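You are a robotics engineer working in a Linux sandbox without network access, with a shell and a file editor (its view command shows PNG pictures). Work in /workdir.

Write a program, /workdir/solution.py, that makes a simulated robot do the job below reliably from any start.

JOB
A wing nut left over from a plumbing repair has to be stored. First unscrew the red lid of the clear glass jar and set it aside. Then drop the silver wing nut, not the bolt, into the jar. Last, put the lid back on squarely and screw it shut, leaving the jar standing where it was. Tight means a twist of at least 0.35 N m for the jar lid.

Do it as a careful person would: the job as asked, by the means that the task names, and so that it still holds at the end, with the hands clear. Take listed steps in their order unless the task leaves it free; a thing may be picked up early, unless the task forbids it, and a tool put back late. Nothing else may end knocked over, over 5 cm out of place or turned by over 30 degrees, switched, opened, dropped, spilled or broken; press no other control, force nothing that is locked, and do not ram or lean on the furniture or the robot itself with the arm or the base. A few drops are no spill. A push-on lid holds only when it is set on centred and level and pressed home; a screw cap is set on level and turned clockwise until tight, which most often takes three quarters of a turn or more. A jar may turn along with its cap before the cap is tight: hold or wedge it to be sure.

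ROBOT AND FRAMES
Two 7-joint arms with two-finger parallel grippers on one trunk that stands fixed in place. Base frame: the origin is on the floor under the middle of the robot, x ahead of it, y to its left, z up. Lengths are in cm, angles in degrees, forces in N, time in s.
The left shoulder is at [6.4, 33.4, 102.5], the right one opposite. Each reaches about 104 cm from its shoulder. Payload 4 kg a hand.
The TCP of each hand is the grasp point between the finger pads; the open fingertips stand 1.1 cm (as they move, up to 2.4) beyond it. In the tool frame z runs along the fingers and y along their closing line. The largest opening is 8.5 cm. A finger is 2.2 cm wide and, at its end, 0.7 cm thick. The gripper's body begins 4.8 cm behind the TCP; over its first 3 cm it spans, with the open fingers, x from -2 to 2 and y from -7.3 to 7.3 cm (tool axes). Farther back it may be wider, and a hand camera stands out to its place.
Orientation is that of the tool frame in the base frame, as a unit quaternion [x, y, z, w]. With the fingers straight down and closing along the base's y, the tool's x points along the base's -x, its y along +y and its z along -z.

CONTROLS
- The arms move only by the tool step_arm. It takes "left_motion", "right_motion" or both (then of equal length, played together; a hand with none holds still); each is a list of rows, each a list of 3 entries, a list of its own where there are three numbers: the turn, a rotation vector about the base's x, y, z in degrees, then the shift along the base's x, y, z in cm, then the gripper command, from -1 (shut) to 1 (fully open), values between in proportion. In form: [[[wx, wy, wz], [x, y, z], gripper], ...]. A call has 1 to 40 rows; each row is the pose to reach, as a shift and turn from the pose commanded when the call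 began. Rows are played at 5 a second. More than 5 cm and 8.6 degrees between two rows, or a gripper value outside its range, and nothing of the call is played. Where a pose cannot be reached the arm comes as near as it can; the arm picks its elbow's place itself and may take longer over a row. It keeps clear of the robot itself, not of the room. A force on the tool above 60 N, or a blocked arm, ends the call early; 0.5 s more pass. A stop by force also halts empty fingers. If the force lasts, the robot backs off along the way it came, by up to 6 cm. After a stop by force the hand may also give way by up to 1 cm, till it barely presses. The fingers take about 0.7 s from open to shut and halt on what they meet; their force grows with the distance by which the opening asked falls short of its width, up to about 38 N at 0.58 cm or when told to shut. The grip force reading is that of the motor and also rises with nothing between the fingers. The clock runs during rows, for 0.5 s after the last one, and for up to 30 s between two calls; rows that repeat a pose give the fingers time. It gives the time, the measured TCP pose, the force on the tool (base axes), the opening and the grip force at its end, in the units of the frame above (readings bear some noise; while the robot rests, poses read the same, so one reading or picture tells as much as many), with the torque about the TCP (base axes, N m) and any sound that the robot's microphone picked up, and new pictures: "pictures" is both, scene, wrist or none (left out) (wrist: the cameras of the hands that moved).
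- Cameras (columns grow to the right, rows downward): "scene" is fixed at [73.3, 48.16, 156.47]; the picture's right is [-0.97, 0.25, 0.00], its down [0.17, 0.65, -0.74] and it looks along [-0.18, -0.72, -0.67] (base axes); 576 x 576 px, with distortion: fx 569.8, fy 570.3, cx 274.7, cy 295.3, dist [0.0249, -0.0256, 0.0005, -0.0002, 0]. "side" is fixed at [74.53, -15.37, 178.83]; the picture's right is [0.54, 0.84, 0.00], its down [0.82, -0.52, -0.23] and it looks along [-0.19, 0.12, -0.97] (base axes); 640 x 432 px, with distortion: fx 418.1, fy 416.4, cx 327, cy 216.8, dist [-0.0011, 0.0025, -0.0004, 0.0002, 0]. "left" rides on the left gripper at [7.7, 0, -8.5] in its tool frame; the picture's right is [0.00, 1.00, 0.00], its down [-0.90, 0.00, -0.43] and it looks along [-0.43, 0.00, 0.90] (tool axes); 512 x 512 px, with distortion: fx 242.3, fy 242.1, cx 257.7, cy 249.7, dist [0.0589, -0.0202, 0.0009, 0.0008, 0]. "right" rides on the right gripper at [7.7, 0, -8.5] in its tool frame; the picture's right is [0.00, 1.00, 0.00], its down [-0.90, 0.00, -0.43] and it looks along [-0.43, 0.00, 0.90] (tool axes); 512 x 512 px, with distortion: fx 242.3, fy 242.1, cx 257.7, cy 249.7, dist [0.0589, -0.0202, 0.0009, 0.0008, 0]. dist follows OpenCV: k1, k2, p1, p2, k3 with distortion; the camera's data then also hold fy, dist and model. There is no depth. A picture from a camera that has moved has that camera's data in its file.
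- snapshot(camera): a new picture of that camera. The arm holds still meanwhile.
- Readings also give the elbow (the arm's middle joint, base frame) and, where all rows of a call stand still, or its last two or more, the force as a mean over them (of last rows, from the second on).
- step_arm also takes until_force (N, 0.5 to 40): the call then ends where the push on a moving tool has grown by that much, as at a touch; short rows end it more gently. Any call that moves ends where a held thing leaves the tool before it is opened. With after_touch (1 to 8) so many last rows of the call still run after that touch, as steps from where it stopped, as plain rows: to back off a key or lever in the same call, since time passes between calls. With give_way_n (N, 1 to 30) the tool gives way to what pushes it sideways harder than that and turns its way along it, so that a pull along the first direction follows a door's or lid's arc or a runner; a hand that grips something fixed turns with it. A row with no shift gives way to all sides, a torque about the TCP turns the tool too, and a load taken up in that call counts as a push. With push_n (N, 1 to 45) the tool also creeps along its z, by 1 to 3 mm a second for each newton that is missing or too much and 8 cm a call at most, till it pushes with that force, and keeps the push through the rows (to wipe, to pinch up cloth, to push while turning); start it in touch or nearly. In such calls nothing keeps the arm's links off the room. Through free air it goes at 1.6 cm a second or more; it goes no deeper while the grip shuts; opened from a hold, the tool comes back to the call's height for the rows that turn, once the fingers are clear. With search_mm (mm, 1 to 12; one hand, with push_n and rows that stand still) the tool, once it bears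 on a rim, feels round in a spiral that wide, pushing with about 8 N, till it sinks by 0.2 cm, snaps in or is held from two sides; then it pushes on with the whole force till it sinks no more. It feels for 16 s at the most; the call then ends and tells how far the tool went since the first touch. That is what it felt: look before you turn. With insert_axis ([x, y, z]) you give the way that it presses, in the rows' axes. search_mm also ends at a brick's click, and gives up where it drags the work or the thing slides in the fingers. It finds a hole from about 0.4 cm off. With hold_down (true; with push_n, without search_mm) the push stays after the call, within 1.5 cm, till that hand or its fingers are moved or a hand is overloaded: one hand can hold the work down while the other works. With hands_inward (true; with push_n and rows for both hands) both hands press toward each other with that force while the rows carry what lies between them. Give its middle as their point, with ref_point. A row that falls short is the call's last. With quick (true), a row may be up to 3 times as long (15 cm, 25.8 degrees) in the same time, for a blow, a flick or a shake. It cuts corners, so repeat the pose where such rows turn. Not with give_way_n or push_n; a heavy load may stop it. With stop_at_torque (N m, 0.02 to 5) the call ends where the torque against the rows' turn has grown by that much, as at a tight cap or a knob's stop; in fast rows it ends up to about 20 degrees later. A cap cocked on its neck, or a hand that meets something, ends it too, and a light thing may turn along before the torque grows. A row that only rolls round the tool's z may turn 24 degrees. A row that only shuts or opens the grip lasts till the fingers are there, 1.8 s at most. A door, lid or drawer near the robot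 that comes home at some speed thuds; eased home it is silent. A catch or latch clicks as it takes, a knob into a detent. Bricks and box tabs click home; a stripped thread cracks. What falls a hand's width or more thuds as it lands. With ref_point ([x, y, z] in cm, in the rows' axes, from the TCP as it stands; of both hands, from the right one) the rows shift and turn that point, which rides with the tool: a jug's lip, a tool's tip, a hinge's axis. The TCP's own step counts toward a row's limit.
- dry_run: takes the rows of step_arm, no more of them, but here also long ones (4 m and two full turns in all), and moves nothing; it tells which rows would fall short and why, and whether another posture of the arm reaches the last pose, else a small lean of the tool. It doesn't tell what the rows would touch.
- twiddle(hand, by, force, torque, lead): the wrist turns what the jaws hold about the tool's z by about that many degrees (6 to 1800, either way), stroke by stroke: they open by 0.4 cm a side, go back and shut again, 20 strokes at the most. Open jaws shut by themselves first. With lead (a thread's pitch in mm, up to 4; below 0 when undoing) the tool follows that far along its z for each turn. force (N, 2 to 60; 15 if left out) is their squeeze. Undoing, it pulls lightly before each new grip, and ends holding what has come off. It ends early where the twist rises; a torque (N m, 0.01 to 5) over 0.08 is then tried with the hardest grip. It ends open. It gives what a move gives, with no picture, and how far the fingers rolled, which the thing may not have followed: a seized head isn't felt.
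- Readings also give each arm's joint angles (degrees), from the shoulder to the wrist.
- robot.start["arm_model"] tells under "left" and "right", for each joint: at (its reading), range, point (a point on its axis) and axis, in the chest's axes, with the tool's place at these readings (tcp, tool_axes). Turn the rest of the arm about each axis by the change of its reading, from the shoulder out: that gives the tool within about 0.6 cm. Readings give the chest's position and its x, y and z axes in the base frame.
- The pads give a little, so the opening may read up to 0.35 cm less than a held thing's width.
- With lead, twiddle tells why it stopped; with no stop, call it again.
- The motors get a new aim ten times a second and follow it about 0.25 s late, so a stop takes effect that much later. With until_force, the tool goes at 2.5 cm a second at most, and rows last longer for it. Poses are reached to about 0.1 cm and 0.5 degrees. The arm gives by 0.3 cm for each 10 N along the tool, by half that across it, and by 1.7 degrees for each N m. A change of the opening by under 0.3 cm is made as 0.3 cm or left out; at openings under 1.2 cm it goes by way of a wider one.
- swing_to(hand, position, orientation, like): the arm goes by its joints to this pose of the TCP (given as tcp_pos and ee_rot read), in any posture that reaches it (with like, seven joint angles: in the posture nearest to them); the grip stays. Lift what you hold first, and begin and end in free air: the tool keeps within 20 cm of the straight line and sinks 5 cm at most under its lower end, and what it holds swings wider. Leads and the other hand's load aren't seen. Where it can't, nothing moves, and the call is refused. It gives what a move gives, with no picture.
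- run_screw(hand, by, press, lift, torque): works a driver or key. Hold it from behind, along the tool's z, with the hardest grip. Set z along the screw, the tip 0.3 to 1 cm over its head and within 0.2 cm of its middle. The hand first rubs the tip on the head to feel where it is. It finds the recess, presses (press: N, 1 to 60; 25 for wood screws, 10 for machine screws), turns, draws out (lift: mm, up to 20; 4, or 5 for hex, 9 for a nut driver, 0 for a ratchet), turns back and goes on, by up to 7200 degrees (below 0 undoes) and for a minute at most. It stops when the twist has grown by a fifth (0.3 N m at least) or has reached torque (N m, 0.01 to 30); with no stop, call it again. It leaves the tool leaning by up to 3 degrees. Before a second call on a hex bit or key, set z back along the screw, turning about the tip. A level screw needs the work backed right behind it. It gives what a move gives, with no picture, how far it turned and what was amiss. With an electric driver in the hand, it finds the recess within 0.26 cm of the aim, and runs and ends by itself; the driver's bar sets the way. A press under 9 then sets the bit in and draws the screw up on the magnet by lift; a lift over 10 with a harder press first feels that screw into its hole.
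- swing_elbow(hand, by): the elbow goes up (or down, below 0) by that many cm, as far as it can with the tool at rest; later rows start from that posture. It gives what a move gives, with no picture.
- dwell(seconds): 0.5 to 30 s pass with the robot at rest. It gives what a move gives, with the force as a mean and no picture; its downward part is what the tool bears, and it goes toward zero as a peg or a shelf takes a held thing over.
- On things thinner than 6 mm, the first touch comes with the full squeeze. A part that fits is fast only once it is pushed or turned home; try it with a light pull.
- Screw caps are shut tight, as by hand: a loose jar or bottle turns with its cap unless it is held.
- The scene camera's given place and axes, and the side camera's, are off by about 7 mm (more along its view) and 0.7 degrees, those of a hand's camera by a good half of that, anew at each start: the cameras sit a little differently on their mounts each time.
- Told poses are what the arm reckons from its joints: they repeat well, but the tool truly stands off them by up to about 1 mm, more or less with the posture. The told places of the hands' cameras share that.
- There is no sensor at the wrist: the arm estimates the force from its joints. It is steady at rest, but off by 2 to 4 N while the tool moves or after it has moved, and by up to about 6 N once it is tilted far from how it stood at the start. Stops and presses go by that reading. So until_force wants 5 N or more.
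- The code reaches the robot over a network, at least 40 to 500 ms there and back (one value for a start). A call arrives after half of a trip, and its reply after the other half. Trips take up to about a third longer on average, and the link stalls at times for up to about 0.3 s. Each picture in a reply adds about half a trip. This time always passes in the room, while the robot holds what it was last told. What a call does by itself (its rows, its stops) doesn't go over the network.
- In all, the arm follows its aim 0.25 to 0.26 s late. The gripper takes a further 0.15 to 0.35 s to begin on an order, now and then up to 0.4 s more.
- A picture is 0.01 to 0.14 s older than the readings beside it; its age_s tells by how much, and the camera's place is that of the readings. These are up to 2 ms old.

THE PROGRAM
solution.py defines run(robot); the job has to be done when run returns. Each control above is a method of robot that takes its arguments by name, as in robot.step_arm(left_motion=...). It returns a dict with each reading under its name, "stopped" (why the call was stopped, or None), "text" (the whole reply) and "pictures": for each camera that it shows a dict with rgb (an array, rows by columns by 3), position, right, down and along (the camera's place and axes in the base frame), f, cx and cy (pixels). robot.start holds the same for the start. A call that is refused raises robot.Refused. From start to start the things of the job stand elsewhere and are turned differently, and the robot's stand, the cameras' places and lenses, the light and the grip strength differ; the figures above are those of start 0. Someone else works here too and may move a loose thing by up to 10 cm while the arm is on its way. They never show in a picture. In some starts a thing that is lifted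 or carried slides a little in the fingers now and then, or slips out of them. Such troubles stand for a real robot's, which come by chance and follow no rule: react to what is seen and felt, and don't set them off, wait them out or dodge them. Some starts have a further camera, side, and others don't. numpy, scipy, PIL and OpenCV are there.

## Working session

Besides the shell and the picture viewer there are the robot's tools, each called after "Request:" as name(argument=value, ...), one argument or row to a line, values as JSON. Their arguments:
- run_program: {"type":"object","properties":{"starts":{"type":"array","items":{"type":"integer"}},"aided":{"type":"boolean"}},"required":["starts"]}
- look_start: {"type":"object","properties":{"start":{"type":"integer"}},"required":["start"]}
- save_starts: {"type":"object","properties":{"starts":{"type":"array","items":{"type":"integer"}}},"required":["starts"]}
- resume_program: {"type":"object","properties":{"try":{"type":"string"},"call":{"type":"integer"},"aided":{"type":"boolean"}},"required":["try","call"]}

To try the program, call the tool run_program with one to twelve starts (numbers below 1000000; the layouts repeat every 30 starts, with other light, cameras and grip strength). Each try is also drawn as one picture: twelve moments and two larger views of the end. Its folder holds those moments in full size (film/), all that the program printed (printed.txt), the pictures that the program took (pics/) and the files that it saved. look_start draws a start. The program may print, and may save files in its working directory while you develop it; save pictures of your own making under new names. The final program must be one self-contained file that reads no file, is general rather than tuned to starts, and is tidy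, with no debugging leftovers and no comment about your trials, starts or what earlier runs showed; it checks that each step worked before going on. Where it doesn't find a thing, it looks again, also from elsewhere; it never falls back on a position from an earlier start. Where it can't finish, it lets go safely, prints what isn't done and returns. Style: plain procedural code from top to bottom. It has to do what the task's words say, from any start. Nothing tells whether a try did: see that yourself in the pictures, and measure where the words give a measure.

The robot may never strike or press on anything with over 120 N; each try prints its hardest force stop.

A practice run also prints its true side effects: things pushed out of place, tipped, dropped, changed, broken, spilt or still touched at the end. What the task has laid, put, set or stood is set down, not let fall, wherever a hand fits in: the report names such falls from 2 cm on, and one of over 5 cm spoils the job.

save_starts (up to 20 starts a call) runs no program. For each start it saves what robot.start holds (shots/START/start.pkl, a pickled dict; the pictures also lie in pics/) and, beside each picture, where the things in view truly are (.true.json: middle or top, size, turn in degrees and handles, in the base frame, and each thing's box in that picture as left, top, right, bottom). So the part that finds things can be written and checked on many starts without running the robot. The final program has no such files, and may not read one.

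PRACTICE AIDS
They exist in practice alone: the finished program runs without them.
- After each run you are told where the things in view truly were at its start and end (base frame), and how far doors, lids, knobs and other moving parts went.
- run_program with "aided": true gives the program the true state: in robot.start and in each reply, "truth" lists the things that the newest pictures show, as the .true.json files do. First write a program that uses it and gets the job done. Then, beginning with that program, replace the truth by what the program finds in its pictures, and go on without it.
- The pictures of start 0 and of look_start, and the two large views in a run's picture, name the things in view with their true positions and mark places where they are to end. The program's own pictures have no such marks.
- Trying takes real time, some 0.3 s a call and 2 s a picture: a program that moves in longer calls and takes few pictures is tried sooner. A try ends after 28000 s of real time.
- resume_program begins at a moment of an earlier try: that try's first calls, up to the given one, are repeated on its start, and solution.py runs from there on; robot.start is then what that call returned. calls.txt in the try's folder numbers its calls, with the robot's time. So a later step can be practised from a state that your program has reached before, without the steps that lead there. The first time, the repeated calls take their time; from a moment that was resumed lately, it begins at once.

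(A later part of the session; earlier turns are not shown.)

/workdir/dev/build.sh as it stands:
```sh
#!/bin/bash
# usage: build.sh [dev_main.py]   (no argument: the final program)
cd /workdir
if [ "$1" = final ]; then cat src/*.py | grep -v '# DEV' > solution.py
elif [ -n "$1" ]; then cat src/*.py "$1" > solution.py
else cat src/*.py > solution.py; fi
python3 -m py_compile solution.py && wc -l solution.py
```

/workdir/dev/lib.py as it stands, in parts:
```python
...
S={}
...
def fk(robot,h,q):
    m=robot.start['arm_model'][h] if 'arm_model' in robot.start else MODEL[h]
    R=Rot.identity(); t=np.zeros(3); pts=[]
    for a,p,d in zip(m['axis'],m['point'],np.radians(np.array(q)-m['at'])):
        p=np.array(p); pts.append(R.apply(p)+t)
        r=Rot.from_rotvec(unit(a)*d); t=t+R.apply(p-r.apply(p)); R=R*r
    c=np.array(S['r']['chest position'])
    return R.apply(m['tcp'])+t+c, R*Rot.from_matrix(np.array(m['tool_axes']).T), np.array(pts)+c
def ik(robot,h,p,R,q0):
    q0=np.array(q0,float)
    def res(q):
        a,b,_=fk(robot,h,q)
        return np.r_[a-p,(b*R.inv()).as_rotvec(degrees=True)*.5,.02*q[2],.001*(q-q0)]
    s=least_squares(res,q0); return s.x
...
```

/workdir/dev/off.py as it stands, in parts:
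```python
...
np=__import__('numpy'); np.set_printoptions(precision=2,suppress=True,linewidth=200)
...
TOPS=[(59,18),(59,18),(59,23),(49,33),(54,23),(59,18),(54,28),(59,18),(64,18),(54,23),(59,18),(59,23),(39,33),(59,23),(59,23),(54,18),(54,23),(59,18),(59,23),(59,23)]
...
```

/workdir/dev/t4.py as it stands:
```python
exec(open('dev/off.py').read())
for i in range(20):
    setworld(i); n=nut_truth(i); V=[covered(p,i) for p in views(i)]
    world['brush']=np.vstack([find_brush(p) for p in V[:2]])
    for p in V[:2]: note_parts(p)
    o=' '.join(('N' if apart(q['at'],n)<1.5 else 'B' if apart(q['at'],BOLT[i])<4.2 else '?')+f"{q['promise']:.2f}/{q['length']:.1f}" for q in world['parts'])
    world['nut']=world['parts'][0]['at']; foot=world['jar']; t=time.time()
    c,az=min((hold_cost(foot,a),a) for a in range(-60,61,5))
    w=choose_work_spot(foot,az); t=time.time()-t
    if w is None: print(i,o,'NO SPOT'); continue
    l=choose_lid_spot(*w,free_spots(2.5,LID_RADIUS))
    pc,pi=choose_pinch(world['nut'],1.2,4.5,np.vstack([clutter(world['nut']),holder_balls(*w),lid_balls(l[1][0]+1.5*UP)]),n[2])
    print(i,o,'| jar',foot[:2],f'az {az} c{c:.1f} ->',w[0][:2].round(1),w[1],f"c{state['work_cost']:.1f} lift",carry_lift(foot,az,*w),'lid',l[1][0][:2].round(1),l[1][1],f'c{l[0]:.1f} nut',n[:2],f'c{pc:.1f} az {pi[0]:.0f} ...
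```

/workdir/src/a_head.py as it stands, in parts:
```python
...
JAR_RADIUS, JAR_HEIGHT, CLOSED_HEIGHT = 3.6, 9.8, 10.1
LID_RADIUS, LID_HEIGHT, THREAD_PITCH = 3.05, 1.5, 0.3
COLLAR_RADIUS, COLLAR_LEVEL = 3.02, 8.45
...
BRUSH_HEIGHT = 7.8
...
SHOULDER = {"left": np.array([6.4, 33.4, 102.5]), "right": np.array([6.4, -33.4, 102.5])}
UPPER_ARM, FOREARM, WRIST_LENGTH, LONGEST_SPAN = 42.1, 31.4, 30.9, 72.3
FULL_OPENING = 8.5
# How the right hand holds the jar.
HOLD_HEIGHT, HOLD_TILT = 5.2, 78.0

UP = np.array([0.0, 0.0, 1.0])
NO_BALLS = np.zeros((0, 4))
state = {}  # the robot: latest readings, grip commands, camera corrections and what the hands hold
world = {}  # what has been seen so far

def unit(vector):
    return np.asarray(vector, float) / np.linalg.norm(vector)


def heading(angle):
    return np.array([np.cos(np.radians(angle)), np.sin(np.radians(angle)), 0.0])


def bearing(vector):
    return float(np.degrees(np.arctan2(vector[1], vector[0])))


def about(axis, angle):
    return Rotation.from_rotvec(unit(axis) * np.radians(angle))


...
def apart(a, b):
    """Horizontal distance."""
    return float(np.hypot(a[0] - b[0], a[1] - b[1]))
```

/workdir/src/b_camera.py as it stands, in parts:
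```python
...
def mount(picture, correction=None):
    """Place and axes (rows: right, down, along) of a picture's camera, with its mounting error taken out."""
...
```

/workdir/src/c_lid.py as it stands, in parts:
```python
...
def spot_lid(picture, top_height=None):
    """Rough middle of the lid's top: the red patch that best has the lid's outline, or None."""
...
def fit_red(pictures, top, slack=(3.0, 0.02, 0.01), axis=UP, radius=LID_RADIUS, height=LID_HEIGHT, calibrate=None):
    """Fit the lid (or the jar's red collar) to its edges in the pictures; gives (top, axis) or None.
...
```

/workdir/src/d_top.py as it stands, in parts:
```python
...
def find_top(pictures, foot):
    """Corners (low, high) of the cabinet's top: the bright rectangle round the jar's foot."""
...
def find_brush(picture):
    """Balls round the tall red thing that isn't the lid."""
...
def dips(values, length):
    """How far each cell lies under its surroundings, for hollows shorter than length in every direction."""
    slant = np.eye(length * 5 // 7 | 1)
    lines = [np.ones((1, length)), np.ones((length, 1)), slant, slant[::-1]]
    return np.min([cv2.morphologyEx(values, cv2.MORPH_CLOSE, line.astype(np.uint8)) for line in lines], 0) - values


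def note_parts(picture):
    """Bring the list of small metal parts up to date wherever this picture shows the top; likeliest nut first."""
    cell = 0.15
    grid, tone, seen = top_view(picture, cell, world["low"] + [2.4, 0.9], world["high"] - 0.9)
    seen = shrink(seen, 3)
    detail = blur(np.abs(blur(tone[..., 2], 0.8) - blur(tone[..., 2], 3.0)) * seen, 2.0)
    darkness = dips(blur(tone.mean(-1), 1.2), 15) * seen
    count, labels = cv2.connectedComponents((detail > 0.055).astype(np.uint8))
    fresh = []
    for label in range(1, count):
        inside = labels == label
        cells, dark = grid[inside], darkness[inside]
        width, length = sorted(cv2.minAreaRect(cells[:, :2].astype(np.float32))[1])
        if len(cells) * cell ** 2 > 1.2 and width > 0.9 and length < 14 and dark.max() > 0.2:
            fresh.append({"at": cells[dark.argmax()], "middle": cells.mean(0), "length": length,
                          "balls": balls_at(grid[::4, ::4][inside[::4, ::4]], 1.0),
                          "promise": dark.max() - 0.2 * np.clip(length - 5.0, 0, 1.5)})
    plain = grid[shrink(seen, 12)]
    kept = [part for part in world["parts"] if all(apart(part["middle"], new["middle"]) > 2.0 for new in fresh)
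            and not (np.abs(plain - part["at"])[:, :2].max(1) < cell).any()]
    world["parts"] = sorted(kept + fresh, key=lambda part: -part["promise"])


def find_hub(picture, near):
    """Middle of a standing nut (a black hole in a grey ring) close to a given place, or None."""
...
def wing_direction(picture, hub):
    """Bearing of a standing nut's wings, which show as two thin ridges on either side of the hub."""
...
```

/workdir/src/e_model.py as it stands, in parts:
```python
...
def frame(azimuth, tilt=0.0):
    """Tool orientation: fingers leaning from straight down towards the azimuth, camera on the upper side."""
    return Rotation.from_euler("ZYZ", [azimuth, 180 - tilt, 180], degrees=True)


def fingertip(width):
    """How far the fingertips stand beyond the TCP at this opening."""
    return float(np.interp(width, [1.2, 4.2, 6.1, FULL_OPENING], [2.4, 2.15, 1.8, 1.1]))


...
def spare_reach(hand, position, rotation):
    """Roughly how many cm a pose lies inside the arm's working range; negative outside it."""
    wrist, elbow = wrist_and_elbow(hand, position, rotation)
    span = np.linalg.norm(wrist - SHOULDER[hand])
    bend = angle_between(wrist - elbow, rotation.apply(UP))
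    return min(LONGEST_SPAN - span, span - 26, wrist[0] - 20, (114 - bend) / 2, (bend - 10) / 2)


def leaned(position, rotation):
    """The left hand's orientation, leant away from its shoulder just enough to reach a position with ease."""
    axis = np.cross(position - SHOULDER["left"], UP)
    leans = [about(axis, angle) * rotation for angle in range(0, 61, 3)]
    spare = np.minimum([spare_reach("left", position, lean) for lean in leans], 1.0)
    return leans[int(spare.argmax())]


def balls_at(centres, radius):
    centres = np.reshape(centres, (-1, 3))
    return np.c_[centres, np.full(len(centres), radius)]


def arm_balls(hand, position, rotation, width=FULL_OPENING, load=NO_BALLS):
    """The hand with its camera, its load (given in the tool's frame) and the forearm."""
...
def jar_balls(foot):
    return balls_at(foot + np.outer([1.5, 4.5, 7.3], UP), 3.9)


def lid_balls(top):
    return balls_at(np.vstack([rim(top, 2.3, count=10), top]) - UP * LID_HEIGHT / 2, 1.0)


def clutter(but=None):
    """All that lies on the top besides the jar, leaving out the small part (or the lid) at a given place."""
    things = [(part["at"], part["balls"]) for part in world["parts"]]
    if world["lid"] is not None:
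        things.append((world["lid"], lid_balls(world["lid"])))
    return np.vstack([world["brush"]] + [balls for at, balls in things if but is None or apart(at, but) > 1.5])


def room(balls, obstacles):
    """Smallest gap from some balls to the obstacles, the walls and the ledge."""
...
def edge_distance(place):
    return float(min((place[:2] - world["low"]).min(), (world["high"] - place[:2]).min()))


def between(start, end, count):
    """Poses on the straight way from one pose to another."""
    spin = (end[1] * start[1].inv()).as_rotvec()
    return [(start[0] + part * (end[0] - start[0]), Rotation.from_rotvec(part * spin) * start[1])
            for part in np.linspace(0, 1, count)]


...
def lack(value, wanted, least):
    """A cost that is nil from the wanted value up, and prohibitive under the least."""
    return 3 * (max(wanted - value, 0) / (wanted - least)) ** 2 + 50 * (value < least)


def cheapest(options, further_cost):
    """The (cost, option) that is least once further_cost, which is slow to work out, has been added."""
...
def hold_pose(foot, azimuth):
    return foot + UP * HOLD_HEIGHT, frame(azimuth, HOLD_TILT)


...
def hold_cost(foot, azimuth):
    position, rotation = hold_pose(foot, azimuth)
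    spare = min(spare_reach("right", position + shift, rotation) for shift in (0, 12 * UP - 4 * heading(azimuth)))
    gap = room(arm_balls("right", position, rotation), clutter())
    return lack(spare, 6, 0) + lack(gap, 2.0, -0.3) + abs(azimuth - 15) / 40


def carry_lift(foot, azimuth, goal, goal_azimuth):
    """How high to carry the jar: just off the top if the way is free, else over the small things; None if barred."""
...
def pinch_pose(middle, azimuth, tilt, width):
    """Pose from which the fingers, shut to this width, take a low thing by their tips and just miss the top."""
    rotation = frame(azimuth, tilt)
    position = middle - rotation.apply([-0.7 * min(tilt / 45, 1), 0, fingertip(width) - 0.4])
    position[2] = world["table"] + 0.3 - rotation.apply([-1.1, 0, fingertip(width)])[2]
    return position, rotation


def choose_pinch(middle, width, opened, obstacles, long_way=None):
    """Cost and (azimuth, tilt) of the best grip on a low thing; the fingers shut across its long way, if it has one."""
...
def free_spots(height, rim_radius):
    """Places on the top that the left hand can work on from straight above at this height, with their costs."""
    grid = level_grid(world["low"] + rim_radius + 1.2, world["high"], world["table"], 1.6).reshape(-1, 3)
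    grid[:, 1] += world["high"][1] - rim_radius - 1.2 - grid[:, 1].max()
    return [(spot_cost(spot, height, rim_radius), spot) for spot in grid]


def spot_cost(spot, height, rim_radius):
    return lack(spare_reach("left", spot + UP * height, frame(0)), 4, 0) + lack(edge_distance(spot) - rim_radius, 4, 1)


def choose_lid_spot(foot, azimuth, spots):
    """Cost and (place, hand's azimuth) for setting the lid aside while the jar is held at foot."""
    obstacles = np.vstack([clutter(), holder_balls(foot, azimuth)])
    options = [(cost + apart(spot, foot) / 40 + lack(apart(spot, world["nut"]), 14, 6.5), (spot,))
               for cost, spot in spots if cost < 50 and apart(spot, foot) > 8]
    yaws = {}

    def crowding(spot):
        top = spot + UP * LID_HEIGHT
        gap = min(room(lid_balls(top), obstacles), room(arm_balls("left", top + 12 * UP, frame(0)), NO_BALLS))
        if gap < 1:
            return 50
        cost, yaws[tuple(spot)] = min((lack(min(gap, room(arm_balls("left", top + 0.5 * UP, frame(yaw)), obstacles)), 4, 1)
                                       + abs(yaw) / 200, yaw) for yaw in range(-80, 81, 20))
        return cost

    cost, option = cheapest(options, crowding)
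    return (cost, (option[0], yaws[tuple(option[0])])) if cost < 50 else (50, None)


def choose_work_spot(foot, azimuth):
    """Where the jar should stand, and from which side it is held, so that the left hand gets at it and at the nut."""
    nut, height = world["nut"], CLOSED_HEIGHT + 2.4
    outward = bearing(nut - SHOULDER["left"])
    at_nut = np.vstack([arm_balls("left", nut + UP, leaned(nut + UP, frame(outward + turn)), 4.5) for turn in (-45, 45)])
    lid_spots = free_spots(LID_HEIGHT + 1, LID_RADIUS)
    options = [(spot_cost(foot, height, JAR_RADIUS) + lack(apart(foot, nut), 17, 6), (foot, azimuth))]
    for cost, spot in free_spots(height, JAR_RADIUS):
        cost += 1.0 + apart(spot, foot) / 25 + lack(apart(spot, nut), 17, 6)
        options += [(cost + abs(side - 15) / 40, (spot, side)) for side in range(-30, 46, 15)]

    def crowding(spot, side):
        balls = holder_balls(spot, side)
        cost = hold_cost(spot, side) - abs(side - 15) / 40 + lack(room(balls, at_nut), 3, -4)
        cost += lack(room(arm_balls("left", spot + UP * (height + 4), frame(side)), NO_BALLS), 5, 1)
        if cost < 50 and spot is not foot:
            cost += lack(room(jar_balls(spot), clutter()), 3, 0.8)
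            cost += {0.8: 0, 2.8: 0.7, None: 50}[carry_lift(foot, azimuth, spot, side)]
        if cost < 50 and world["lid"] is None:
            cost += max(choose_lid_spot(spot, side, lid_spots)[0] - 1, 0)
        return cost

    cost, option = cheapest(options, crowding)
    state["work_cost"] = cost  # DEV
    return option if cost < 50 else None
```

```bash
cd /workdir; python3 - <<'E'
s=open('/workdir/src/d_top.py').read()
s=s.replace('''world["low"] + [2.4, 0.9], world["high"] - 0.9)''','''world["low"] + [1.5, 0.7], world["high"] - 0.7)''')
s=s.replace('''    darkness = dips(''','''    for line in ((1, 67), (67, 1)):  # edges, joints and grain run on for longer than any part
        detail -= cv2.morphologyEx(detail, cv2.MORPH_OPEN, np.ones(line, np.uint8))
    darkness = dips(''').replace("detail > 0.055","detail > 0.04")
open('/workdir/src/d_top.py','w').write(s)
s=open('/workdir/src/e_model.py').read()
s=s.replace('''frame(0)), 4, 0) + lack(edge_distance(spot) - rim_radius, 4, 1)''','''frame(0)), 2.5, 0) + lack(edge_distance(spot) - rim_radius, 5, 1)''')
s=s.replace("lack(apart(foot, nut), 17, 6)","lack(apart(foot, nut), 15, 6)").replace("lack(apart(spot, nut), 17, 6)","lack(apart(spot, nut), 15, 6)").replace('world["nut"]), 14, 6.5)','world["nut"]), 12, 6.5)')
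open('/workdir/src/e_model.py','w').write(s)
s=open('/workdir/src/a_head.py').read()
s=s.replace('''

def unit(vector)''','''
def log(*words):  # DEV
    with open("log.txt", "a") as file: print(state["reading"]["time_s"], *[np.round(w, 2) if isinstance(w, (np.ndarray, float)) else w for w in words], file=file)  # DEV

def unit(vector)''')
open('/workdir/src/a_head.py','w').write(s)
E
cat > src/f_move.py <<'E'
# ---------------------------------------------------------------- moving and looking

def pose(hand):
    reading = state["reading"]
    return np.array(reading[hand + "_tcp_pos"], float), Rotation.from_quat(reading[hand + "_ee_rot"])


def opening(hand):
    return state["reading"][hand + "_opening"]


def look(robot, hand):
    arms = np.vstack([arm_balls(side, *pose(side), opening(side)) for side in SHOULDER])
    shot = robot.snapshot(camera=hand)
    if "truth" in shot: log("      truth", hand, [(t["name"][-3:], t["centre"], t.get("yaw"), t.get("tilt")) for t in shot["truth"] if t["name"] in ("glass jar", "jar lid", "wing nut")])  # DEV
    return dict(shot["pictures"][hand], camera=hand, arms=arms)


def wait(robot, seconds=0.5):
    state["reading"] = robot.dwell(seconds=seconds)


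def play(robot, hand, rows, **options):
    state["reading"] = robot.step_arm(**{hand + "_motion": rows}, **options)
    return state["reading"]["stopped"]


def move(robot, hand, position, rotation=None, step=3.0, turn=8.0, **options):
    """Go straight to a pose; tells whether the hand got there without a stop."""
    start, start_rotation = pose(hand)
    shift = position - start
    spin = np.zeros(3) if rotation is None else (rotation * start_rotation.inv()).as_rotvec(degrees=True)
    count = int(np.clip(np.ceil(max(np.linalg.norm(shift) / step, np.linalg.norm(spin) / turn)), 1, 40))
    rows = [[(spin * part).tolist(), (shift * part).tolist(), state["grip"][hand]]
            for part in np.arange(1, count + 1) / count]
    stopped = play(robot, hand, rows, **options)
    r = state["reading"]; log("   move", hand, position, "miss", pose(hand)[0] - position, "F", r[hand + "_ft_force"], "Tz", r["left_torque"][2], r["right_torque"][2], "op", opening(hand), "J", np.round(r[hand + "_joint angles"]).astype(int), stopped or "", [l for l in r["text"].split("\n") if not l.startswith(("left", "right", "chest", "time", "truth"))] or "")  # DEV
    return not stopped and np.linalg.norm(pose(hand)[0] - position) < 0.8


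def set_fingers(robot, hand, width):
    """Open or shut the fingers; gives the opening that they end at."""
    state["grip"][hand] = float(np.clip(2 * width / FULL_OPENING - 1, -1, 1))
    play(robot, hand, [[[0, 0, 0], [0, 0, 0], state["grip"][hand]]] * 2)
    log("   fingers", hand, width, opening(hand), state["reading"][hand + "_gripper_force"])  # DEV
    return opening(hand)


def swing(robot, hand, position, rotation, like):
    state["reading"] = robot.swing_to(hand=hand, position=position.tolist(), orientation=rotation.as_quat().tolist(),
                                      like=like)
    log("   swing", hand, pose(hand)[0], np.round(state["reading"][hand + "_joint angles"]), state["reading"]["stopped"])  # DEV


def left_obstacles(but=None):
    return np.vstack([clutter(but), jar_balls(world["jar"]), arm_balls("right", *pose("right"), opening("right"))])


def travel(robot, position, rotation, load=NO_BALLS):
    """Take the left hand up, across and down to a pose, by the lowest way that is clear."""
    start, obstacles = pose("left"), left_obstacles()

    def gap(step):
        return room(arm_balls("left", *step, opening("left"), load), obstacles)

    ways = []
    lowest = max(start[0][2], position[2])
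    for height in np.arange(lowest, max(world["table"] + 27, lowest + 1), 3.0):
        way = [(np.r_[end[:2], height], turn) for end, turn in (start, (position, rotation))]
        way = [(place, leaned(place, turn)) for place, turn in way]
        least = min(gap(step) for step in between(*way, 4 + int(apart(start[0], position) / 2)))
        ways.append((min(least, 2.5), -height, way))
        if least >= 2.5:
            break
    least, _, (rise, cross) = max(ways, key=lambda entry: entry[:2])
    log("   travel gap", least, "height", rise[0][2])  # DEV
    if rise[0][2] > start[0][2] + 0.3:
        move(robot, "left", *rise)
    if cross[0][2] > position[2] + 0.3 and not move(robot, "left", *cross):
        return False
    return move(robot, "left", position, rotation)


def look_down_on(robot, place, height):
    """Picture from the left camera straight above a place, with the TCP this high over the top."""
    obstacles, outward = left_obstacles(), bearing(place - SHOULDER["left"])
    views = []
    for turn in range(-90, 91, 30):
        for tilt in range(15, 56, 10):
            for back, up in ((0, 0), (3, 0), (0, 6), (7, 6)):
                rotation = frame(outward + turn, tilt)
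                position = place - rotation.apply(CAMERA_PLACE) - back * heading(outward)
                position[2] = world["table"] + height + up
                cost = lack(spare_reach("left", position, rotation), 1.5, 0) + abs(tilt - 22) / 40 + abs(turn) / 90
                views.append((cost + back / 4 + up / 6, (position, rotation)))
    view = cheapest(views, lambda *view: lack(room(arm_balls("left", *view), obstacles), 4, 1))[1]
    if view is not None:
        travel(robot, *view)
    return look(robot, "left")


def at_rest(robot, measure):
    """Measure a place until two answers in a row agree; None if the thing isn't seen or keeps moving."""
    last = measure()
    for _ in range(10):
        if last is None:
            break
        wait(robot)
        now = measure()
        if now is not None and apart(now, last) < 0.1:
            return now
        last = now
    return None


def orbit(robot, hand, centre, turns):
    """Pictures of a point from the present pose swung round it by each of the turns."""
    position, rotation = pose(hand)
    pictures = []
    for turn in turns:
        place, swung = centre + turn.apply(position - centre), turn * rotation
        move(robot, hand, place, leaned(place, swung) if hand == "left" else swung)
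        pictures.append(look(robot, hand))
    return pictures


E
sed -i 's/^FULL_OPENING = 8.5$/FULL_OPENING, CAMERA_PLACE = 8.5, [7.7, 0.0, -8.5]/' src/a_head.py
cat > src/g_jar.py <<'E'
# ---------------------------------------------------------------- finding things

def survey(robot):
    """Find the jar, the top that it stands on and what else lies there."""
    views = [([56, 4, 112], frame(-8, 38)), ([56, -2, 110], frame(-22, 52)), ([50, 12, 108], frame(-10, 18)),
             ([52, 16, 112], frame(10, 45))]
    swing(robot, "left", np.array(views[0][0], float), views[0][1], [32, 16, 0, 74, 9, 55, -24])
    for position, rotation in views:
        move(robot, "left", np.array(position, float), rotation)
        first = look(robot, "left")
        lid = spot_lid(first)
        if lid is not None:
            break
    else:
        return False
    low, high = find_top([first], lid - UP * CLOSED_HEIGHT)
    position = np.array([np.clip(low[0] + 4, 46, 68), np.clip((high[1] + lid[1]) / 2, -3, 25), lid[2] + 17])
    move(robot, "left", position, leaned(position, frame(-5, 30)))
    pictures = [first, look(robot, "left")]
    fit = fit_red(pictures, lid, (3, 3, 0.01)) or fit_red(pictures[:1], lid, (3, 3, 0.01))
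    foot = (fit[0] if fit else lid) - UP * CLOSED_HEIGHT
    world.update(jar=foot, table=foot[2])
    world["low"], world["high"] = find_top(pictures, foot)
    world["brush"] = np.vstack([find_brush(picture) for picture in pictures])
    for picture in pictures:
        note_parts(picture)
    for place in search_places():
        if world["parts"] and world["parts"][0]["promise"] > 0.33:
            break
        note_parts(look_down_on(robot, place, 20))
    log("survey jar", foot, "top", world["low"], world["high"], "parts", [(p["at"][:2].round(1), round(float(p["promise"]), 2)) for p in world["parts"]])  # DEV
    if not world["parts"]:
        return False
    world["nut"] = world["parts"][0]["at"]
    return True


def search_places():
    return [np.array([world["low"][0] + x, world["high"][1] - y, world["table"]]) for y in (11, 30, 46) for x in (8, 24)]


def find_jar(picture):
    """Foot of the jar, by its lid or, when it is open, by the red collar on its neck; None if it isn't seen."""
    if world["open"]:
        fit = fit_red([picture], world["jar"] + UP * COLLAR_LEVEL, radius=COLLAR_RADIUS, height=0)
        return fit and fit[0] - UP * COLLAR_LEVEL
    for guess in (spot_lid(picture, world["table"] + CLOSED_HEIGHT), world["jar"] + UP * CLOSED_HEIGHT):
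        fit = guess is not None and fit_red([picture], guess, (3, 0.02 if picture["camera"] in state["true"] else 1, 0.01))
        if fit:
            return np.r_[fit[0][:2], world["table"]]
    return None


def see_jar(robot, hand):
    """Update the jar's place from a hand's camera; gives how far off it was, or infinity if it isn't seen at rest."""
    foot = at_rest(robot, lambda: find_jar(look(robot, hand)))
    log("see_jar", hand, foot, state.get("fit"))  # DEV
    if foot is None:
        return np.inf
    foot, world["jar"] = world["jar"], np.r_[foot[:2], world["table"]]
    return apart(foot, world["jar"])


def set_table(height):
    world["table"] = height
    world["jar"] = np.r_[world["jar"][:2], height]


# ---------------------------------------------------------------- holding and carrying the jar

def park_left(robot):
    position = np.array([min(world["low"][0], 48.0), 30.0, world["table"] + 26])
    return travel(robot, position, frame(0, 15))


def raise_right(robot):
    """Open the right hand and lift it off the jar."""
    set_fingers(robot, "right", FULL_OPENING)
    state["holding"] = False
    position = pose("right")[0]
    move(robot, "right", np.r_[position[:2], max(position[2], world["table"] + HOLD_HEIGHT + 12)], step=2.0)


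def calibrate_right(robot, azimuth):
    """Find how the right camera sits on its mount, and the height of the top, by looking at the lid from three sides."""
    top, start = world["jar"] + UP * CLOSED_HEIGHT, pose("right")
    turns = [about(heading(azimuth), -28), about(heading(azimuth), 28), about(UP, -15 if azimuth > -25 else 15),
             Rotation.identity()]
    first = look(robot, "right")
    pictures = orbit(robot, "right", top, turns)
    before, after = find_jar(first), find_jar(pictures[-1])
    if before is None or after is None or apart(before, after) > 0.25:
        return False
    fit = fit_red(pictures, top, (3, 1.5, 0.01), calibrate="right")
    log("calibrate right", fit and fit[0], state["fit"])  # DEV
    if fit:
        state["true"].add("right")
        world["jar"] = fit[0] - UP * CLOSED_HEIGHT
        set_table(world["jar"][2])
    return bool(fit)


def close_on_jar(robot):
    """Shut the right hand, which stands open round the jar."""
    foot = find_jar(look(robot, "right"))
    log("close_on_jar", foot, pose("right")[0], state.get("fit"))  # DEV
    if foot is None or apart(foot, pose("right")[0]) > 1.5:
        return False
    world["jar"] = np.r_[foot[:2], world["table"]]
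    move(robot, "right", *hold_pose(world["jar"], world["side"]), step=0.5)
    state["holding"] = abs(set_fingers(robot, "right", 0) - 2 * JAR_RADIUS) < 0.55
    return state["holding"]


def take_jar(robot):
    """Lower the open right hand over the jar and grip it low on its wall."""
    for _ in range(8):
        raise_right(robot)
        cost, side = min((hold_cost(world["jar"], side), side) for side in range(-60, 61, 5))
        log("take_jar side", side, cost)  # DEV
        position, rotation = hold_pose(world["jar"], side)
        move(robot, "right", position + 12 * UP - 4 * heading(side), rotation)
        off = see_jar(robot, "right")
        if np.isinf(off):
            move(robot, "right", position + 22 * UP - 6 * heading(side), frame(side, HOLD_TILT - 5))
            if np.isinf(see_jar(robot, "right")):
                look_down_on(robot, world["jar"], 26)
                see_jar(robot, "left")
                park_left(robot)
        if off > 2 or not ("right" in state["true"] or calibrate_right(robot, side)):
            continue
        move(robot, "right", world["jar"] + UP * (HOLD_HEIGHT + 8), rotation)
        if see_jar(robot, "right") > 1.0:
            continue
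        move(robot, "right", world["jar"] + UP * (HOLD_HEIGHT + 7), rotation)
        world["side"] = side
        if move(robot, "right", *hold_pose(world["jar"], side), step=0.5, until_force=9) and close_on_jar(robot):
            return True
    return False


def bring_jar(robot, goal, side):
    """Carry the jar low over the top to a place, stand it there and take a fresh hold of it."""
    for attempt in range(5):
        if not (state["holding"] or take_jar(robot)):
            return False
        if apart(world["jar"], goal) < 1.0 and (attempt or abs(side - world["side"]) < 5):
            return True
        lift = carry_lift(world["jar"], world["side"], goal, side) or BRUSH_HEIGHT + 1.5
        position, rotation = hold_pose(np.r_[goal[:2], world["table"]], side)
        log("bring_jar", goal, side, lift)  # DEV
        if move(robot, "right", pose("right")[0] + UP * lift, step=0.7):
            move(robot, "right", position + UP * lift, rotation, step=1.5, turn=4.0)
        reached, rotation = pose("right")
        world.update(jar=np.r_[reached[:2], world["table"]], side=bearing(rotation.apply(UP)))
        move(robot, "right", world["jar"] + UP * (HOLD_HEIGHT - 0.5), step=0.3, until_force=6)
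        set_fingers(robot, "right", FULL_OPENING)
        state["holding"] = False
        close_on_jar(robot)
    return False


def make_room(robot):
    """Have the jar stand, held, where the left hand can work on it and on the nut."""
    if not (state["holding"] or take_jar(robot)):
        return False
    spot = choose_work_spot(world["jar"], world["side"])
    log("work spot", spot, state["work_cost"])  # DEV
    return spot is not None and bring_jar(robot, *spot)


def hold_jar(robot):
    park_left(robot)
    swing(robot, "right", np.array([62.0, -15.0, world["table"] + 32]), frame(25, HOLD_TILT), [12, 14, 0, 130, 15, -42, -10])
    if not take_jar(robot):
        return False
    world["home"] = (world["jar"], world["side"])
    return make_room(robot)


def return_jar(robot):
    park_left(robot)
    if not bring_jar(robot, *world["home"]):
        return False
    raise_right(robot)
    return see_jar(robot, "right") < 2


E
cat > src/h_lid.py <<'E'
# ---------------------------------------------------------------- taking the lid off and putting it on

def holds_lid():
    return abs(opening("left") - 2 * LID_RADIUS + 0.1) < 0.45 and state["grip"]["left"] < 0


def lid_load():
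    return lid_balls(UP * (LID_GRIP + LID_HEIGHT))


def hover_over_jar(robot, load=NO_BALLS):
    position = world["jar"] + UP * (CLOSED_HEIGHT + 5.5)
    return travel(robot, position, leaned(position, frame(world["side"])), load)


def calibrate_left(robot):
    """Feel how high the lid stands, then find how the left camera sits on its mount by looking from three sides."""
    hover_over_jar(robot)
    if np.isinf(see_jar(robot, "left")):
        return False
    set_fingers(robot, "left", 0)
    touch = world["jar"] + UP * (CLOSED_HEIGHT + fingertip(0))
    move(robot, "left", touch + 1.5 * UP, leaned(touch + 1.5 * UP, frame(world["side"])))
    if move(robot, "left", touch - 1.5 * UP, step=0.2, until_force=6):
        return False
    position, rotation = pose("left")
    set_table((position + rotation.apply([0, 0, fingertip(0)]))[2] - CLOSED_HEIGHT)
    log("touch table", world["table"])  # DEV
    top = world["jar"] + UP * CLOSED_HEIGHT
    move(robot, "left", top + 5.5 * UP, frame(world["side"]))
    set_fingers(robot, "left", FULL_OPENING)
    pictures = orbit(robot, "left", top, [about(UP, angle) for angle in (45, 0, -45)])
    fit = fit_red(pictures, top, calibrate="left")
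    log("calibrate left", fit and fit[0], state["fit"])  # DEV
    if fit:
        state["true"].add("left")
        world["jar"] = np.r_[fit[0][:2], world["table"]]
    return bool(fit)


def grip_lid(robot, top, yaw):
    """Turn the open fingers to a yaw round the lid on the jar, and shut them."""
    set_fingers(robot, "left", 7.6)
    move(robot, "left", top + UP * LID_GRIP, frame(yaw), turn=8.0)
    set_fingers(robot, "left", 0)
    return holds_lid()


def unscrew(robot):
    """Turn the lid by quarter turns until it lifts off."""
    top, side = world["jar"] + UP * CLOSED_HEIGHT, world["side"]
    move(robot, "left", top + UP * (LID_GRIP + 2), frame(side - STROKE / 2))
    if not move(robot, "left", top + UP * LID_GRIP, step=0.4, until_force=8):
        return False
    for stroke in range(1, 15):
        if not grip_lid(robot, top, side - STROKE / 2):
            return False
        top = top + UP * THREAD_PITCH * STROKE / 360 * (stroke <= 5)
        move(robot, "left", top + UP * LID_GRIP, frame(side + STROKE / 2), turn=5.0 if stroke == 1 else 7.5)
        if stroke >= 4:
            if move(robot, "left", top + UP * (LID_GRIP + 1.5), step=0.25, until_force=9) and holds_lid():
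                world["open"] = True
                return True
            move(robot, "left", top + UP * LID_GRIP, step=0.5)
    return False


def open_jar(robot):
    return any(calibrate_left(robot) for _ in range(3)) and unscrew(robot)


def set_lid_aside(robot):
    cost, choice = choose_lid_spot(world["jar"], world["side"], free_spots(LID_HEIGHT + 1, LID_RADIUS))
    log("lid spot", cost, choice)  # DEV
    if choice is None:
        return False
    position, rotation = choice[0] + UP * (LID_HEIGHT + LID_GRIP), frame(choice[1])
    travel(robot, position + 2.5 * UP, rotation, lid_load())
    move(robot, "left", position - 0.8 * UP, rotation, step=0.3, until_force=6)
    set_fingers(robot, "left", FULL_OPENING)
    world["lid"] = np.r_[position[:2], world["table"] + LID_HEIGHT]
    move(robot, "left", position + 5 * UP, leaned(position + 5 * UP, rotation))
    return not np.isinf(see_lid(robot))


def find_lid(picture):
    """Middle of the lid's upper face as it lies on the top, or None."""
    for guess in (spot_lid(picture, world["table"] + LID_HEIGHT), world["lid"]):
        fit = guess is not None and fit_red([picture], guess)
        if fit:
            return fit[0]
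    return None


def see_lid(robot):
    """Update the lid's place; gives how far off it was, or infinity if it isn't seen at rest."""
    top = at_rest(robot, lambda: find_lid(look(robot, "left")))
    log("see_lid", top, state.get("fit"))  # DEV
    if top is None:
        return np.inf
    top, world["lid"] = world["lid"], top
    return apart(top, world["lid"])


def take_lid(robot):
    """Pick the lid up from the top."""
    for _ in range(6):
        set_fingers(robot, "left", FULL_OPENING)
        cost, grip = choose_pinch(world["lid"], 2 * LID_RADIUS, FULL_OPENING, left_obstacles(world["lid"]))
        log("take_lid", cost, grip)  # DEV
        if grip is None:
            return False
        position, rotation = pinch_pose(world["lid"], *grip, 2 * LID_RADIUS)
        travel(robot, position + 4 * UP, leaned(position + 4 * UP, rotation))
        if see_lid(robot) > 1.0:
            continue
        position, rotation = pinch_pose(world["lid"], *grip, 2 * LID_RADIUS)
        move(robot, "left", position + 2.5 * UP, rotation)
        if move(robot, "left", position, step=0.4, until_force=6):
            set_fingers(robot, "left", 0)
            state["lid in hand"] = (rotation.inv().apply(world["lid"] - position), rotation.inv().apply(UP))
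        move(robot, "left", position + 3 * UP, step=1.0)
        if holds_lid():
            world["lid"] = None
            return True
    return False


def held_lid(robot):
    """Middle of the held lid's upper face and its axis, in the tool's frame; None if it isn't seen there."""
    position, rotation = pose("left")
    top, axis = state["lid in hand"]
    fit = fit_red([look(robot, "left")], position + rotation.apply(top), (0.5, 0.5, 6.0), rotation.apply(axis))
    log("held_lid", fit, state["fit"])  # DEV
    return fit and (rotation.inv().apply(fit[0] - position), rotation.inv().apply(fit[1]))


def lid_over(top, yaw):
    """The left hand's pose that has the held lid level, with the middle of its upper face at top."""
    offset, axis = state["lid in hand"]
    rotation = frame(yaw)
    rotation = Rotation.align_vectors([UP], [rotation.apply(axis)])[0] * rotation
    return top - rotation.apply(offset), rotation


def put_lid_on(robot):
    """Set the held lid level on the neck, and let go of it."""
    top, yaw = world["jar"] + UP * CLOSED_HEIGHT, world["side"] + STROKE / 2
    position, rotation = lid_over(top + 3 * UP, yaw)
    travel(robot, position, leaned(position, rotation), lid_load())
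    state["lid in hand"] = held_lid(robot) or state["lid in hand"]
    move(robot, "left", *lid_over(top + 1.8 * UP, yaw))
    move(robot, "left", *lid_over(top - 0.2 * UP, yaw), step=0.15, until_force=6)
    look(robot, "right")
    set_fingers(robot, "left", 7.6)
    look(robot, "right")
    return True


def twist():
    """The twist that the lid takes, by both hands' readings."""
    return (state["reading"]["left_torque"][2] - state["reading"]["right_torque"][2]) / 2


def screw_shut(robot):
    top, side = world["jar"] + UP * (CLOSED_HEIGHT + THREAD_PITCH), world["side"]
    for stroke in range(8):
        grip_lid(robot, top, side + STROKE / 2)
        free = move(robot, "left", pose("left")[0], frame(side - STROKE / 2), turn=5.0, push_n=5, stop_at_torque=0.3)
        look(robot, "right")
        top = top - UP * THREAD_PITCH * STROKE / 360 * (stroke < 4)
        if not free:
            break
    log("stopped at yaw", bearing(pose("left")[1].apply([1, 0, 0])) - side, "stroke", stroke)  # DEV
    for _ in range(8):
        move(robot, "left", pose("left")[0], about(UP, -3) * pose("left")[1])
        log("twist", twist())  # DEV
    look(robot, "right")
    set_fingers(robot, "left", FULL_OPENING)
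    hover_over_jar(robot)
    world["open"] = False
    return True


def close_jar(robot):
    hover_over_jar(robot)
    see_jar(robot, "left")
    return take_lid(robot) and put_lid_on(robot) and screw_shut(robot)


E
cat > src/i_nut.py <<'E'
# ---------------------------------------------------------------- the nut

def holds_nut():
    return 0.5 < opening("left") < 2.2 and state["grip"]["left"] < -0.9


def spot_nut(picture):
    """Middle of the nut if this picture shows it closely enough to tell it from the bolt, or None."""
    note_parts(picture)
    camera = mount(picture)[0]
    for place in [world["nut"]] + [part["at"] for part in world["parts"]]:
        hub = find_hub(picture, place) if apart(place, camera) < 18 else None
        if hub is not None:
            return hub
    return None


def find_nut(robot):
    """Look from straight above at the likely places in turn; gives the nut's wing bearing, or None."""
    places, visited = search_places(), []
    target = world["nut"]
    for _ in range(14):
        picture = look_down_on(robot, target, 11)
        hub = spot_nut(picture)
        log("find_nut", target, hub, state.get("hub"))  # DEV
        if hub is not None:
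            world["nut"] = hub
            if apart(hub, target) < 2.0:
                return wing_direction(picture, hub)
            target = hub
            continue
        visited.append(target)
        left = [place for place in [part["at"] for part in world["parts"]] + places
                if all(apart(place, seen) > 3 for seen in visited)]
        if not left:
            break
        target = left[0]
    return None


def take_nut(robot):
    """Pinch the nut by its hub; tells whether the hand has it."""
    wings = find_nut(robot)
    if wings is None:
        return False
    nut = world["nut"]
    cost, grip = choose_pinch(nut, 1.2, NUT_OPENING, left_obstacles(nut), wings)
    log("take_nut", nut, "wings", wings, cost, grip)  # DEV
    if cost >= 50:
        park_left(robot)
        make_room(robot)
        return False
    set_fingers(robot, "left", NUT_OPENING)
    position, rotation = pinch_pose(nut, *grip, 1.2)
    travel(robot, position + 4 * UP, leaned(position + 4 * UP, rotation))
    hub = at_rest(robot, lambda: spot_nut(look(robot, "left")))
    log("hover hub", hub, state.get("hub"))  # DEV
    if hub is not None:
        world["nut"] = hub
    if hub is None or apart(hub, nut) > 0.7:
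        return False
    position, rotation = pinch_pose(hub, *grip, 1.2)
    move(robot, "left", position + 2.5 * UP, rotation)
    if move(robot, "left", position, step=0.4, until_force=6):
        set_fingers(robot, "left", 0)
        if not holds_nut():
            set_fingers(robot, "left", NUT_OPENING)
    move(robot, "left", position + 3 * UP, step=1.0)
    state["nut in hand"] = rotation.inv().apply(hub - position)
    return holds_nut()


def drop_nut(robot):
    """Dip the nut into the jar's neck and let it go; tells whether the hand had it till then."""
    rotation = frame(world["side"])
    position = world["jar"] + UP * (JAR_HEIGHT + fingertip(1.2) - 0.6) - rotation.apply([state["nut in hand"][0] / 2, 0, 0])
    travel(robot, position + 3 * UP, leaned(position + 3 * UP, rotation), balls_at(UP * 2.0, 2.0))
    look(robot, "left")
    if not (holds_nut() and move(robot, "left", position, rotation, step=0.4, until_force=6) and holds_nut()):
        return False
    set_fingers(robot, "left", opening("left") + 0.8)
    wait(robot)
    hover_over_jar(robot)
    return True


def store_nut(robot):
    for _ in range(8):
        set_fingers(robot, "left", FULL_OPENING)
        if take_nut(robot) and drop_nut(robot):
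            set_fingers(robot, "left", FULL_OPENING)
            look_down_on(robot, world["jar"], 15)
            world["parts"] = [part for part in world["parts"] if apart(part["at"], world["nut"]) > 1.5]
            return True
    return False


E
cat > src/j_run.py <<'E'
# ---------------------------------------------------------------- the job

def run(robot):
    state.update(reading=robot.start, grip={"left": 1.0, "right": 1.0}, holding=False, true=set(),
                 correction={"left": np.zeros(6), "right": np.zeros(6)})
    world.update(lid=None, open=False, parts=[], brush=NO_BALLS)
    steps = [(survey, "find the jar and the nut"), (hold_jar, "take hold of the jar"), (open_jar, "unscrew the lid"),
             (set_lid_aside, "set the lid aside"), (store_nut, "drop the nut into the jar"),
             (close_jar, "screw the lid back on"), (return_jar, "stand the jar where it was")]
    for index, (step, name) in enumerate(steps):
        log("STEP", name)  # DEV
        if not step(robot):
            print("Not done:", "; ".join(name for _, name in steps[index:]))
            return
    print("Done: the nut is in the jar, and the jar is shut and in its place.")
E
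sed -i 's/^HOLD_HEIGHT, HOLD_TILT = 5.2, 78.0/HOLD_HEIGHT, HOLD_TILT = 5.2, 78.0\n# How the left hand works: its TCP over the lid, the angle of one stroke, its opening round the nut.\nLID_GRIP, STROKE, NUT_OPENING = 0.5, 90.0, 4.5/' src/a_head.py
dev/build.sh; python3 dev/t4.py | cut -c1-200 | sed -n '1,4p;9p;13p;17p'
cat > dev/t5.py <<'E'
exec(open('dev/off.py').read())
import lib
class Rb: pass
for i in range(20):
    s=pickle.load(open(f'shots/{i}/start.pkl','rb')); rb=Rb(); rb.start=s; lib.S['r']=s
    q0=np.array(s['right_joint angles']); q1=lib.ik(rb,'right',np.array([62,-15,112.]),frame(25,78),[12,14,0,130,15,-42,-10])
    B=[];E=[]
    for t in np.linspace(0,1,30):
        p,R,pts=lib.fk(rb,'right',q0+t*(q1-q0)); B.append(arm_balls('right',p,R)[:21]); E.append(pts[3])
    B=np.vstack(B); E=np.array(E)
    print(i,q0.round(),q1.round() if i==0 else '','ymin',(B[:,1]-B[:,3]).min().round(1),'elb',E[0,1].round(),E[:,1].min().round(),'wall',TOPS[i][1]-82,'ymax',(B[:,1]+B[:,3]).max().round(),'xmax',(B[:,0]+B[:,3]).max().round(),'zmin',(B[:,2]-B[:,3]).min().round())
E
python3 dev/t5.py
```

```text
1205 solution.py
0 N0.66/4.0 B0.12/6.6 | jar [ 85.2 -13.6] az 15 c0.0 -> [63.8 13.2] 15 c5.8 lift 2.8 lid [66.4 -0.7] -80 c0.9 nut [ 69.1 -12.9] c0.7 az -26 t20 skew -13 2.2s
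1 N0.48/3.2 B0.06/6.4 | jar [ 86.1 -18. ] az 15 c0.0 -> [65.4  0.4] 30 c5.3 lift 0.8 lid [64.8 12.1] 40 c2.4 nut [78.4  5.5] c1.4 az 19 t20 skew -28 1.6s
2 N0.54/3.9 B0.08/6.0 | jar [67.5 -6.2] az 15 c0.0 -> [65.4  2.2] 15 c2.6 lift 0.8 lid [72.8 12.3] 20 c1.3 nut [63.9 16.5] c0.5 az 64 t0 skew -15 0.2s
3 N0.66/3.9 B0.08/7.8 | jar [79.  -3.9] az 15 c0.0 -> [58.6 -8.6] 0 c2.6 lift 0.8 lid [67.6  1.5] 0 c0.3 nut [56.1  6. ] c0.3 az 31 t0 skew -10 4.2s
8 N0.84/3.1 B0.15/6.2 | jar [ 71.9 -15.7] az 15 c0.0 -> [68.8 13.2] 15 c8.8 lift 2.8 lid [69.8  2.5] -60 c4.3 nut [74.6 -6. ] c2.1 az 10 t25 skew -39 0.7s
12 N1.15/4.1 B0.21/7.0 ?-0.08/8.7 | jar [57.3 -5.2] az 5 c0.9 -> [57.3 -5.2] 5 c0.7 lift 0.8 lid [57.7 11.1] 0 c0.4 nut [70.7 10.1] c0.8 az -60 t15 skew 15 0.2s
16 N0.85/3.8 B0.10/7.2 | jar [84.2 -5.9] az 15 c0.0 -> [63.6 -1. ] 15 c1.9 lift 0.8 lid [63.  15.5] 0 c0.5 nut [74.9  6.5] c0.4 az -41 t10 skew 8 0.1s
0 [-38.  20. -77.  86.  19.  90. 142.] [ 10.  14.  -0. 129.  22. -42. -13.] ymin -30.3 elb -42.0 -42.0 wall -64 ymax -8.0 xmax 66.0 zmin 98.0
1 [116. -24.  71.  81.  23. 106. 140.]  ymin -34.9 elb -47.0 -47.0 wall -64 ymax -6.0 xmax 66.0 zmin 109.0
2 [ 34.   7.  -0.  71.   0. 102. 146.]  ymin -30.3 elb -31.0 -32.0 wall -59 ymax -5.0 xmax 68.0 zmin 105.0
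3 [ 32.   1.   2.  78.   0. 101. 150.]  ymin -30.3 elb -33.0 -33.0 wall -49 ymax -8.0 xmax 67.0 zmin 105.0
4 [ 84. -10.  47.  81.   8. 106. 145.]  ymin -30.3 elb -40.0 -40.0 wall -59 ymax -7.0 xmax 66.0 zmin 107.0
5 [ 32.   0.   4.  78.  -0. 101. 151.]  ymin -30.3 elb -33.0 -33.0 wall -64 ymax -8.0 xmax 67.0 zmin 105.0
6 [ 12.  20. -26.  76.   9.  86. 143.]  ymin -30.3 elb -31.0 -32.0 wall -54 ymax -4.0 xmax 68.0 zmin 100.0
7 [ 33.   5.   0.  74.   0. 101. 147.]  ymin -30.3 elb -31.0 -32.0 wall -64 ymax -6.0 xmax 68.0 zmin 104.0
8 [124. -27.  71.  78.  27. 109. 135.]  ymin -33.9 elb -48.0 -48.0 wall -64 ymax -4.0 xmax 65.0 zmin 109.0
9 [-25.  14. -57.  79.  11.  93. 149.]  ymin -30.3 elb -38.0 -38.0 wall -59 ymax -9.0 xmax 68.0 zmin 101.0
10 [119. -26.  70.  82.  26. 106. 136.]  ymin -34.6 elb -48.0 -48.0 wall -64 ymax -5.0 xmax 65.0 zmin 109.0
11 [119. -24.  72.  79.  24. 107. 140.]  ymin -34.5 elb -47.0 -47.0 wall -59 ymax -6.0 xmax 66.0 zmin 109.0
12 [-32.  18. -69.  84.  17.  90. 143.]  ymin -30.3 elb -40.0 -40.0 wall -49 ymax -8.0 xmax 67.0 zmin 99.0
13 [-36.  14. -68.  81.  13.  94. 149.]  ymin -30.3 elb -39.0 -39.0 wall -59 ymax -9.0 xmax 67.0 zmin 101.0
14 [133. -19.  92.  77.  19. 102. 143.]  ymin -30.3 elb -42.0 -42.0 wall -59 ymax -6.0 xmax 66.0 zmin 109.0
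15 [  1.  16. -34.  78.   9.  88. 146.]  ymin -30.3 elb -34.0 -34.0 wall -64 ymax -6.0 xmax 68.0 zmin 101.0
16 [ 32.   4.  -0.  76.   0. 100. 147.]  ymin -30.3 elb -32.0 -32.0 wall -59 ymax -6.0 xmax 67.0 zmin 104.0
17 [108. -30.  58.  85.  26. 109. 136.]  ymin -38.5 elb -52.0 -52.0 wall -64 ymax -6.0 xmax 65.0 zmin 109.0
18 [-51.  20. -92.  80.  21. 100. 143.]  ymin -33.1 elb -45.0 -45.0 wall -59 ymax -8.0 xmax 67.0 zmin 100.0
19 [ 32.   4.  -0.  77.   0.  99. 147.]  ymin -30.3 elb -32.0 -32.0 wall -59 ymax -6.0 xmax 67.0 zmin 104.0
```

Request:
run_program(
  starts=[0],
  aided=true,
)

```text
start 0: the program ran to its end; ended at 333 s after 205 calls; force stops 0; side effects: none; picture: runs/013_start0/film.png
truly, at the start (base frame, cm): glass jar middle [85.2, -13.6, 84.9], turned 163.0 degrees; wing nut middle [69.1, -12.9, 81.0], turned 167.0 degrees; parts jar top [85.2, -13.6, 80.4], turned 163.0 degrees
truly, at the end (base frame, cm): glass jar middle [85.4, -13.3, 84.9], turned 161.0 degrees; wing nut middle [83.9, -12.5, 80.9], turned -120.0 degrees; parts jar top [85.4, -13.3, 80.4], turned 161.0 degrees; jar lid middle [85.4, -13.3, 89.4], turned -137.0 degrees; hand brush middle [78.7, -35.0, 83.9], turned -5.0 degrees; bolt middle [71.8, 9.0, 80.9], turned -90.0 degrees
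truly, parts that move: left low cupboard door turns from 0 (shut) to 108 (open) degrees: 0 at the start, 0 to 0 on the way, 0 at the end; right low cupboard door turns from 0 (shut) to 108 (open) degrees: 0 at the start, 0 to 0 on the way, 0 at the end
Done: the nut is in the jar, and the jar is shut and in its place.
```

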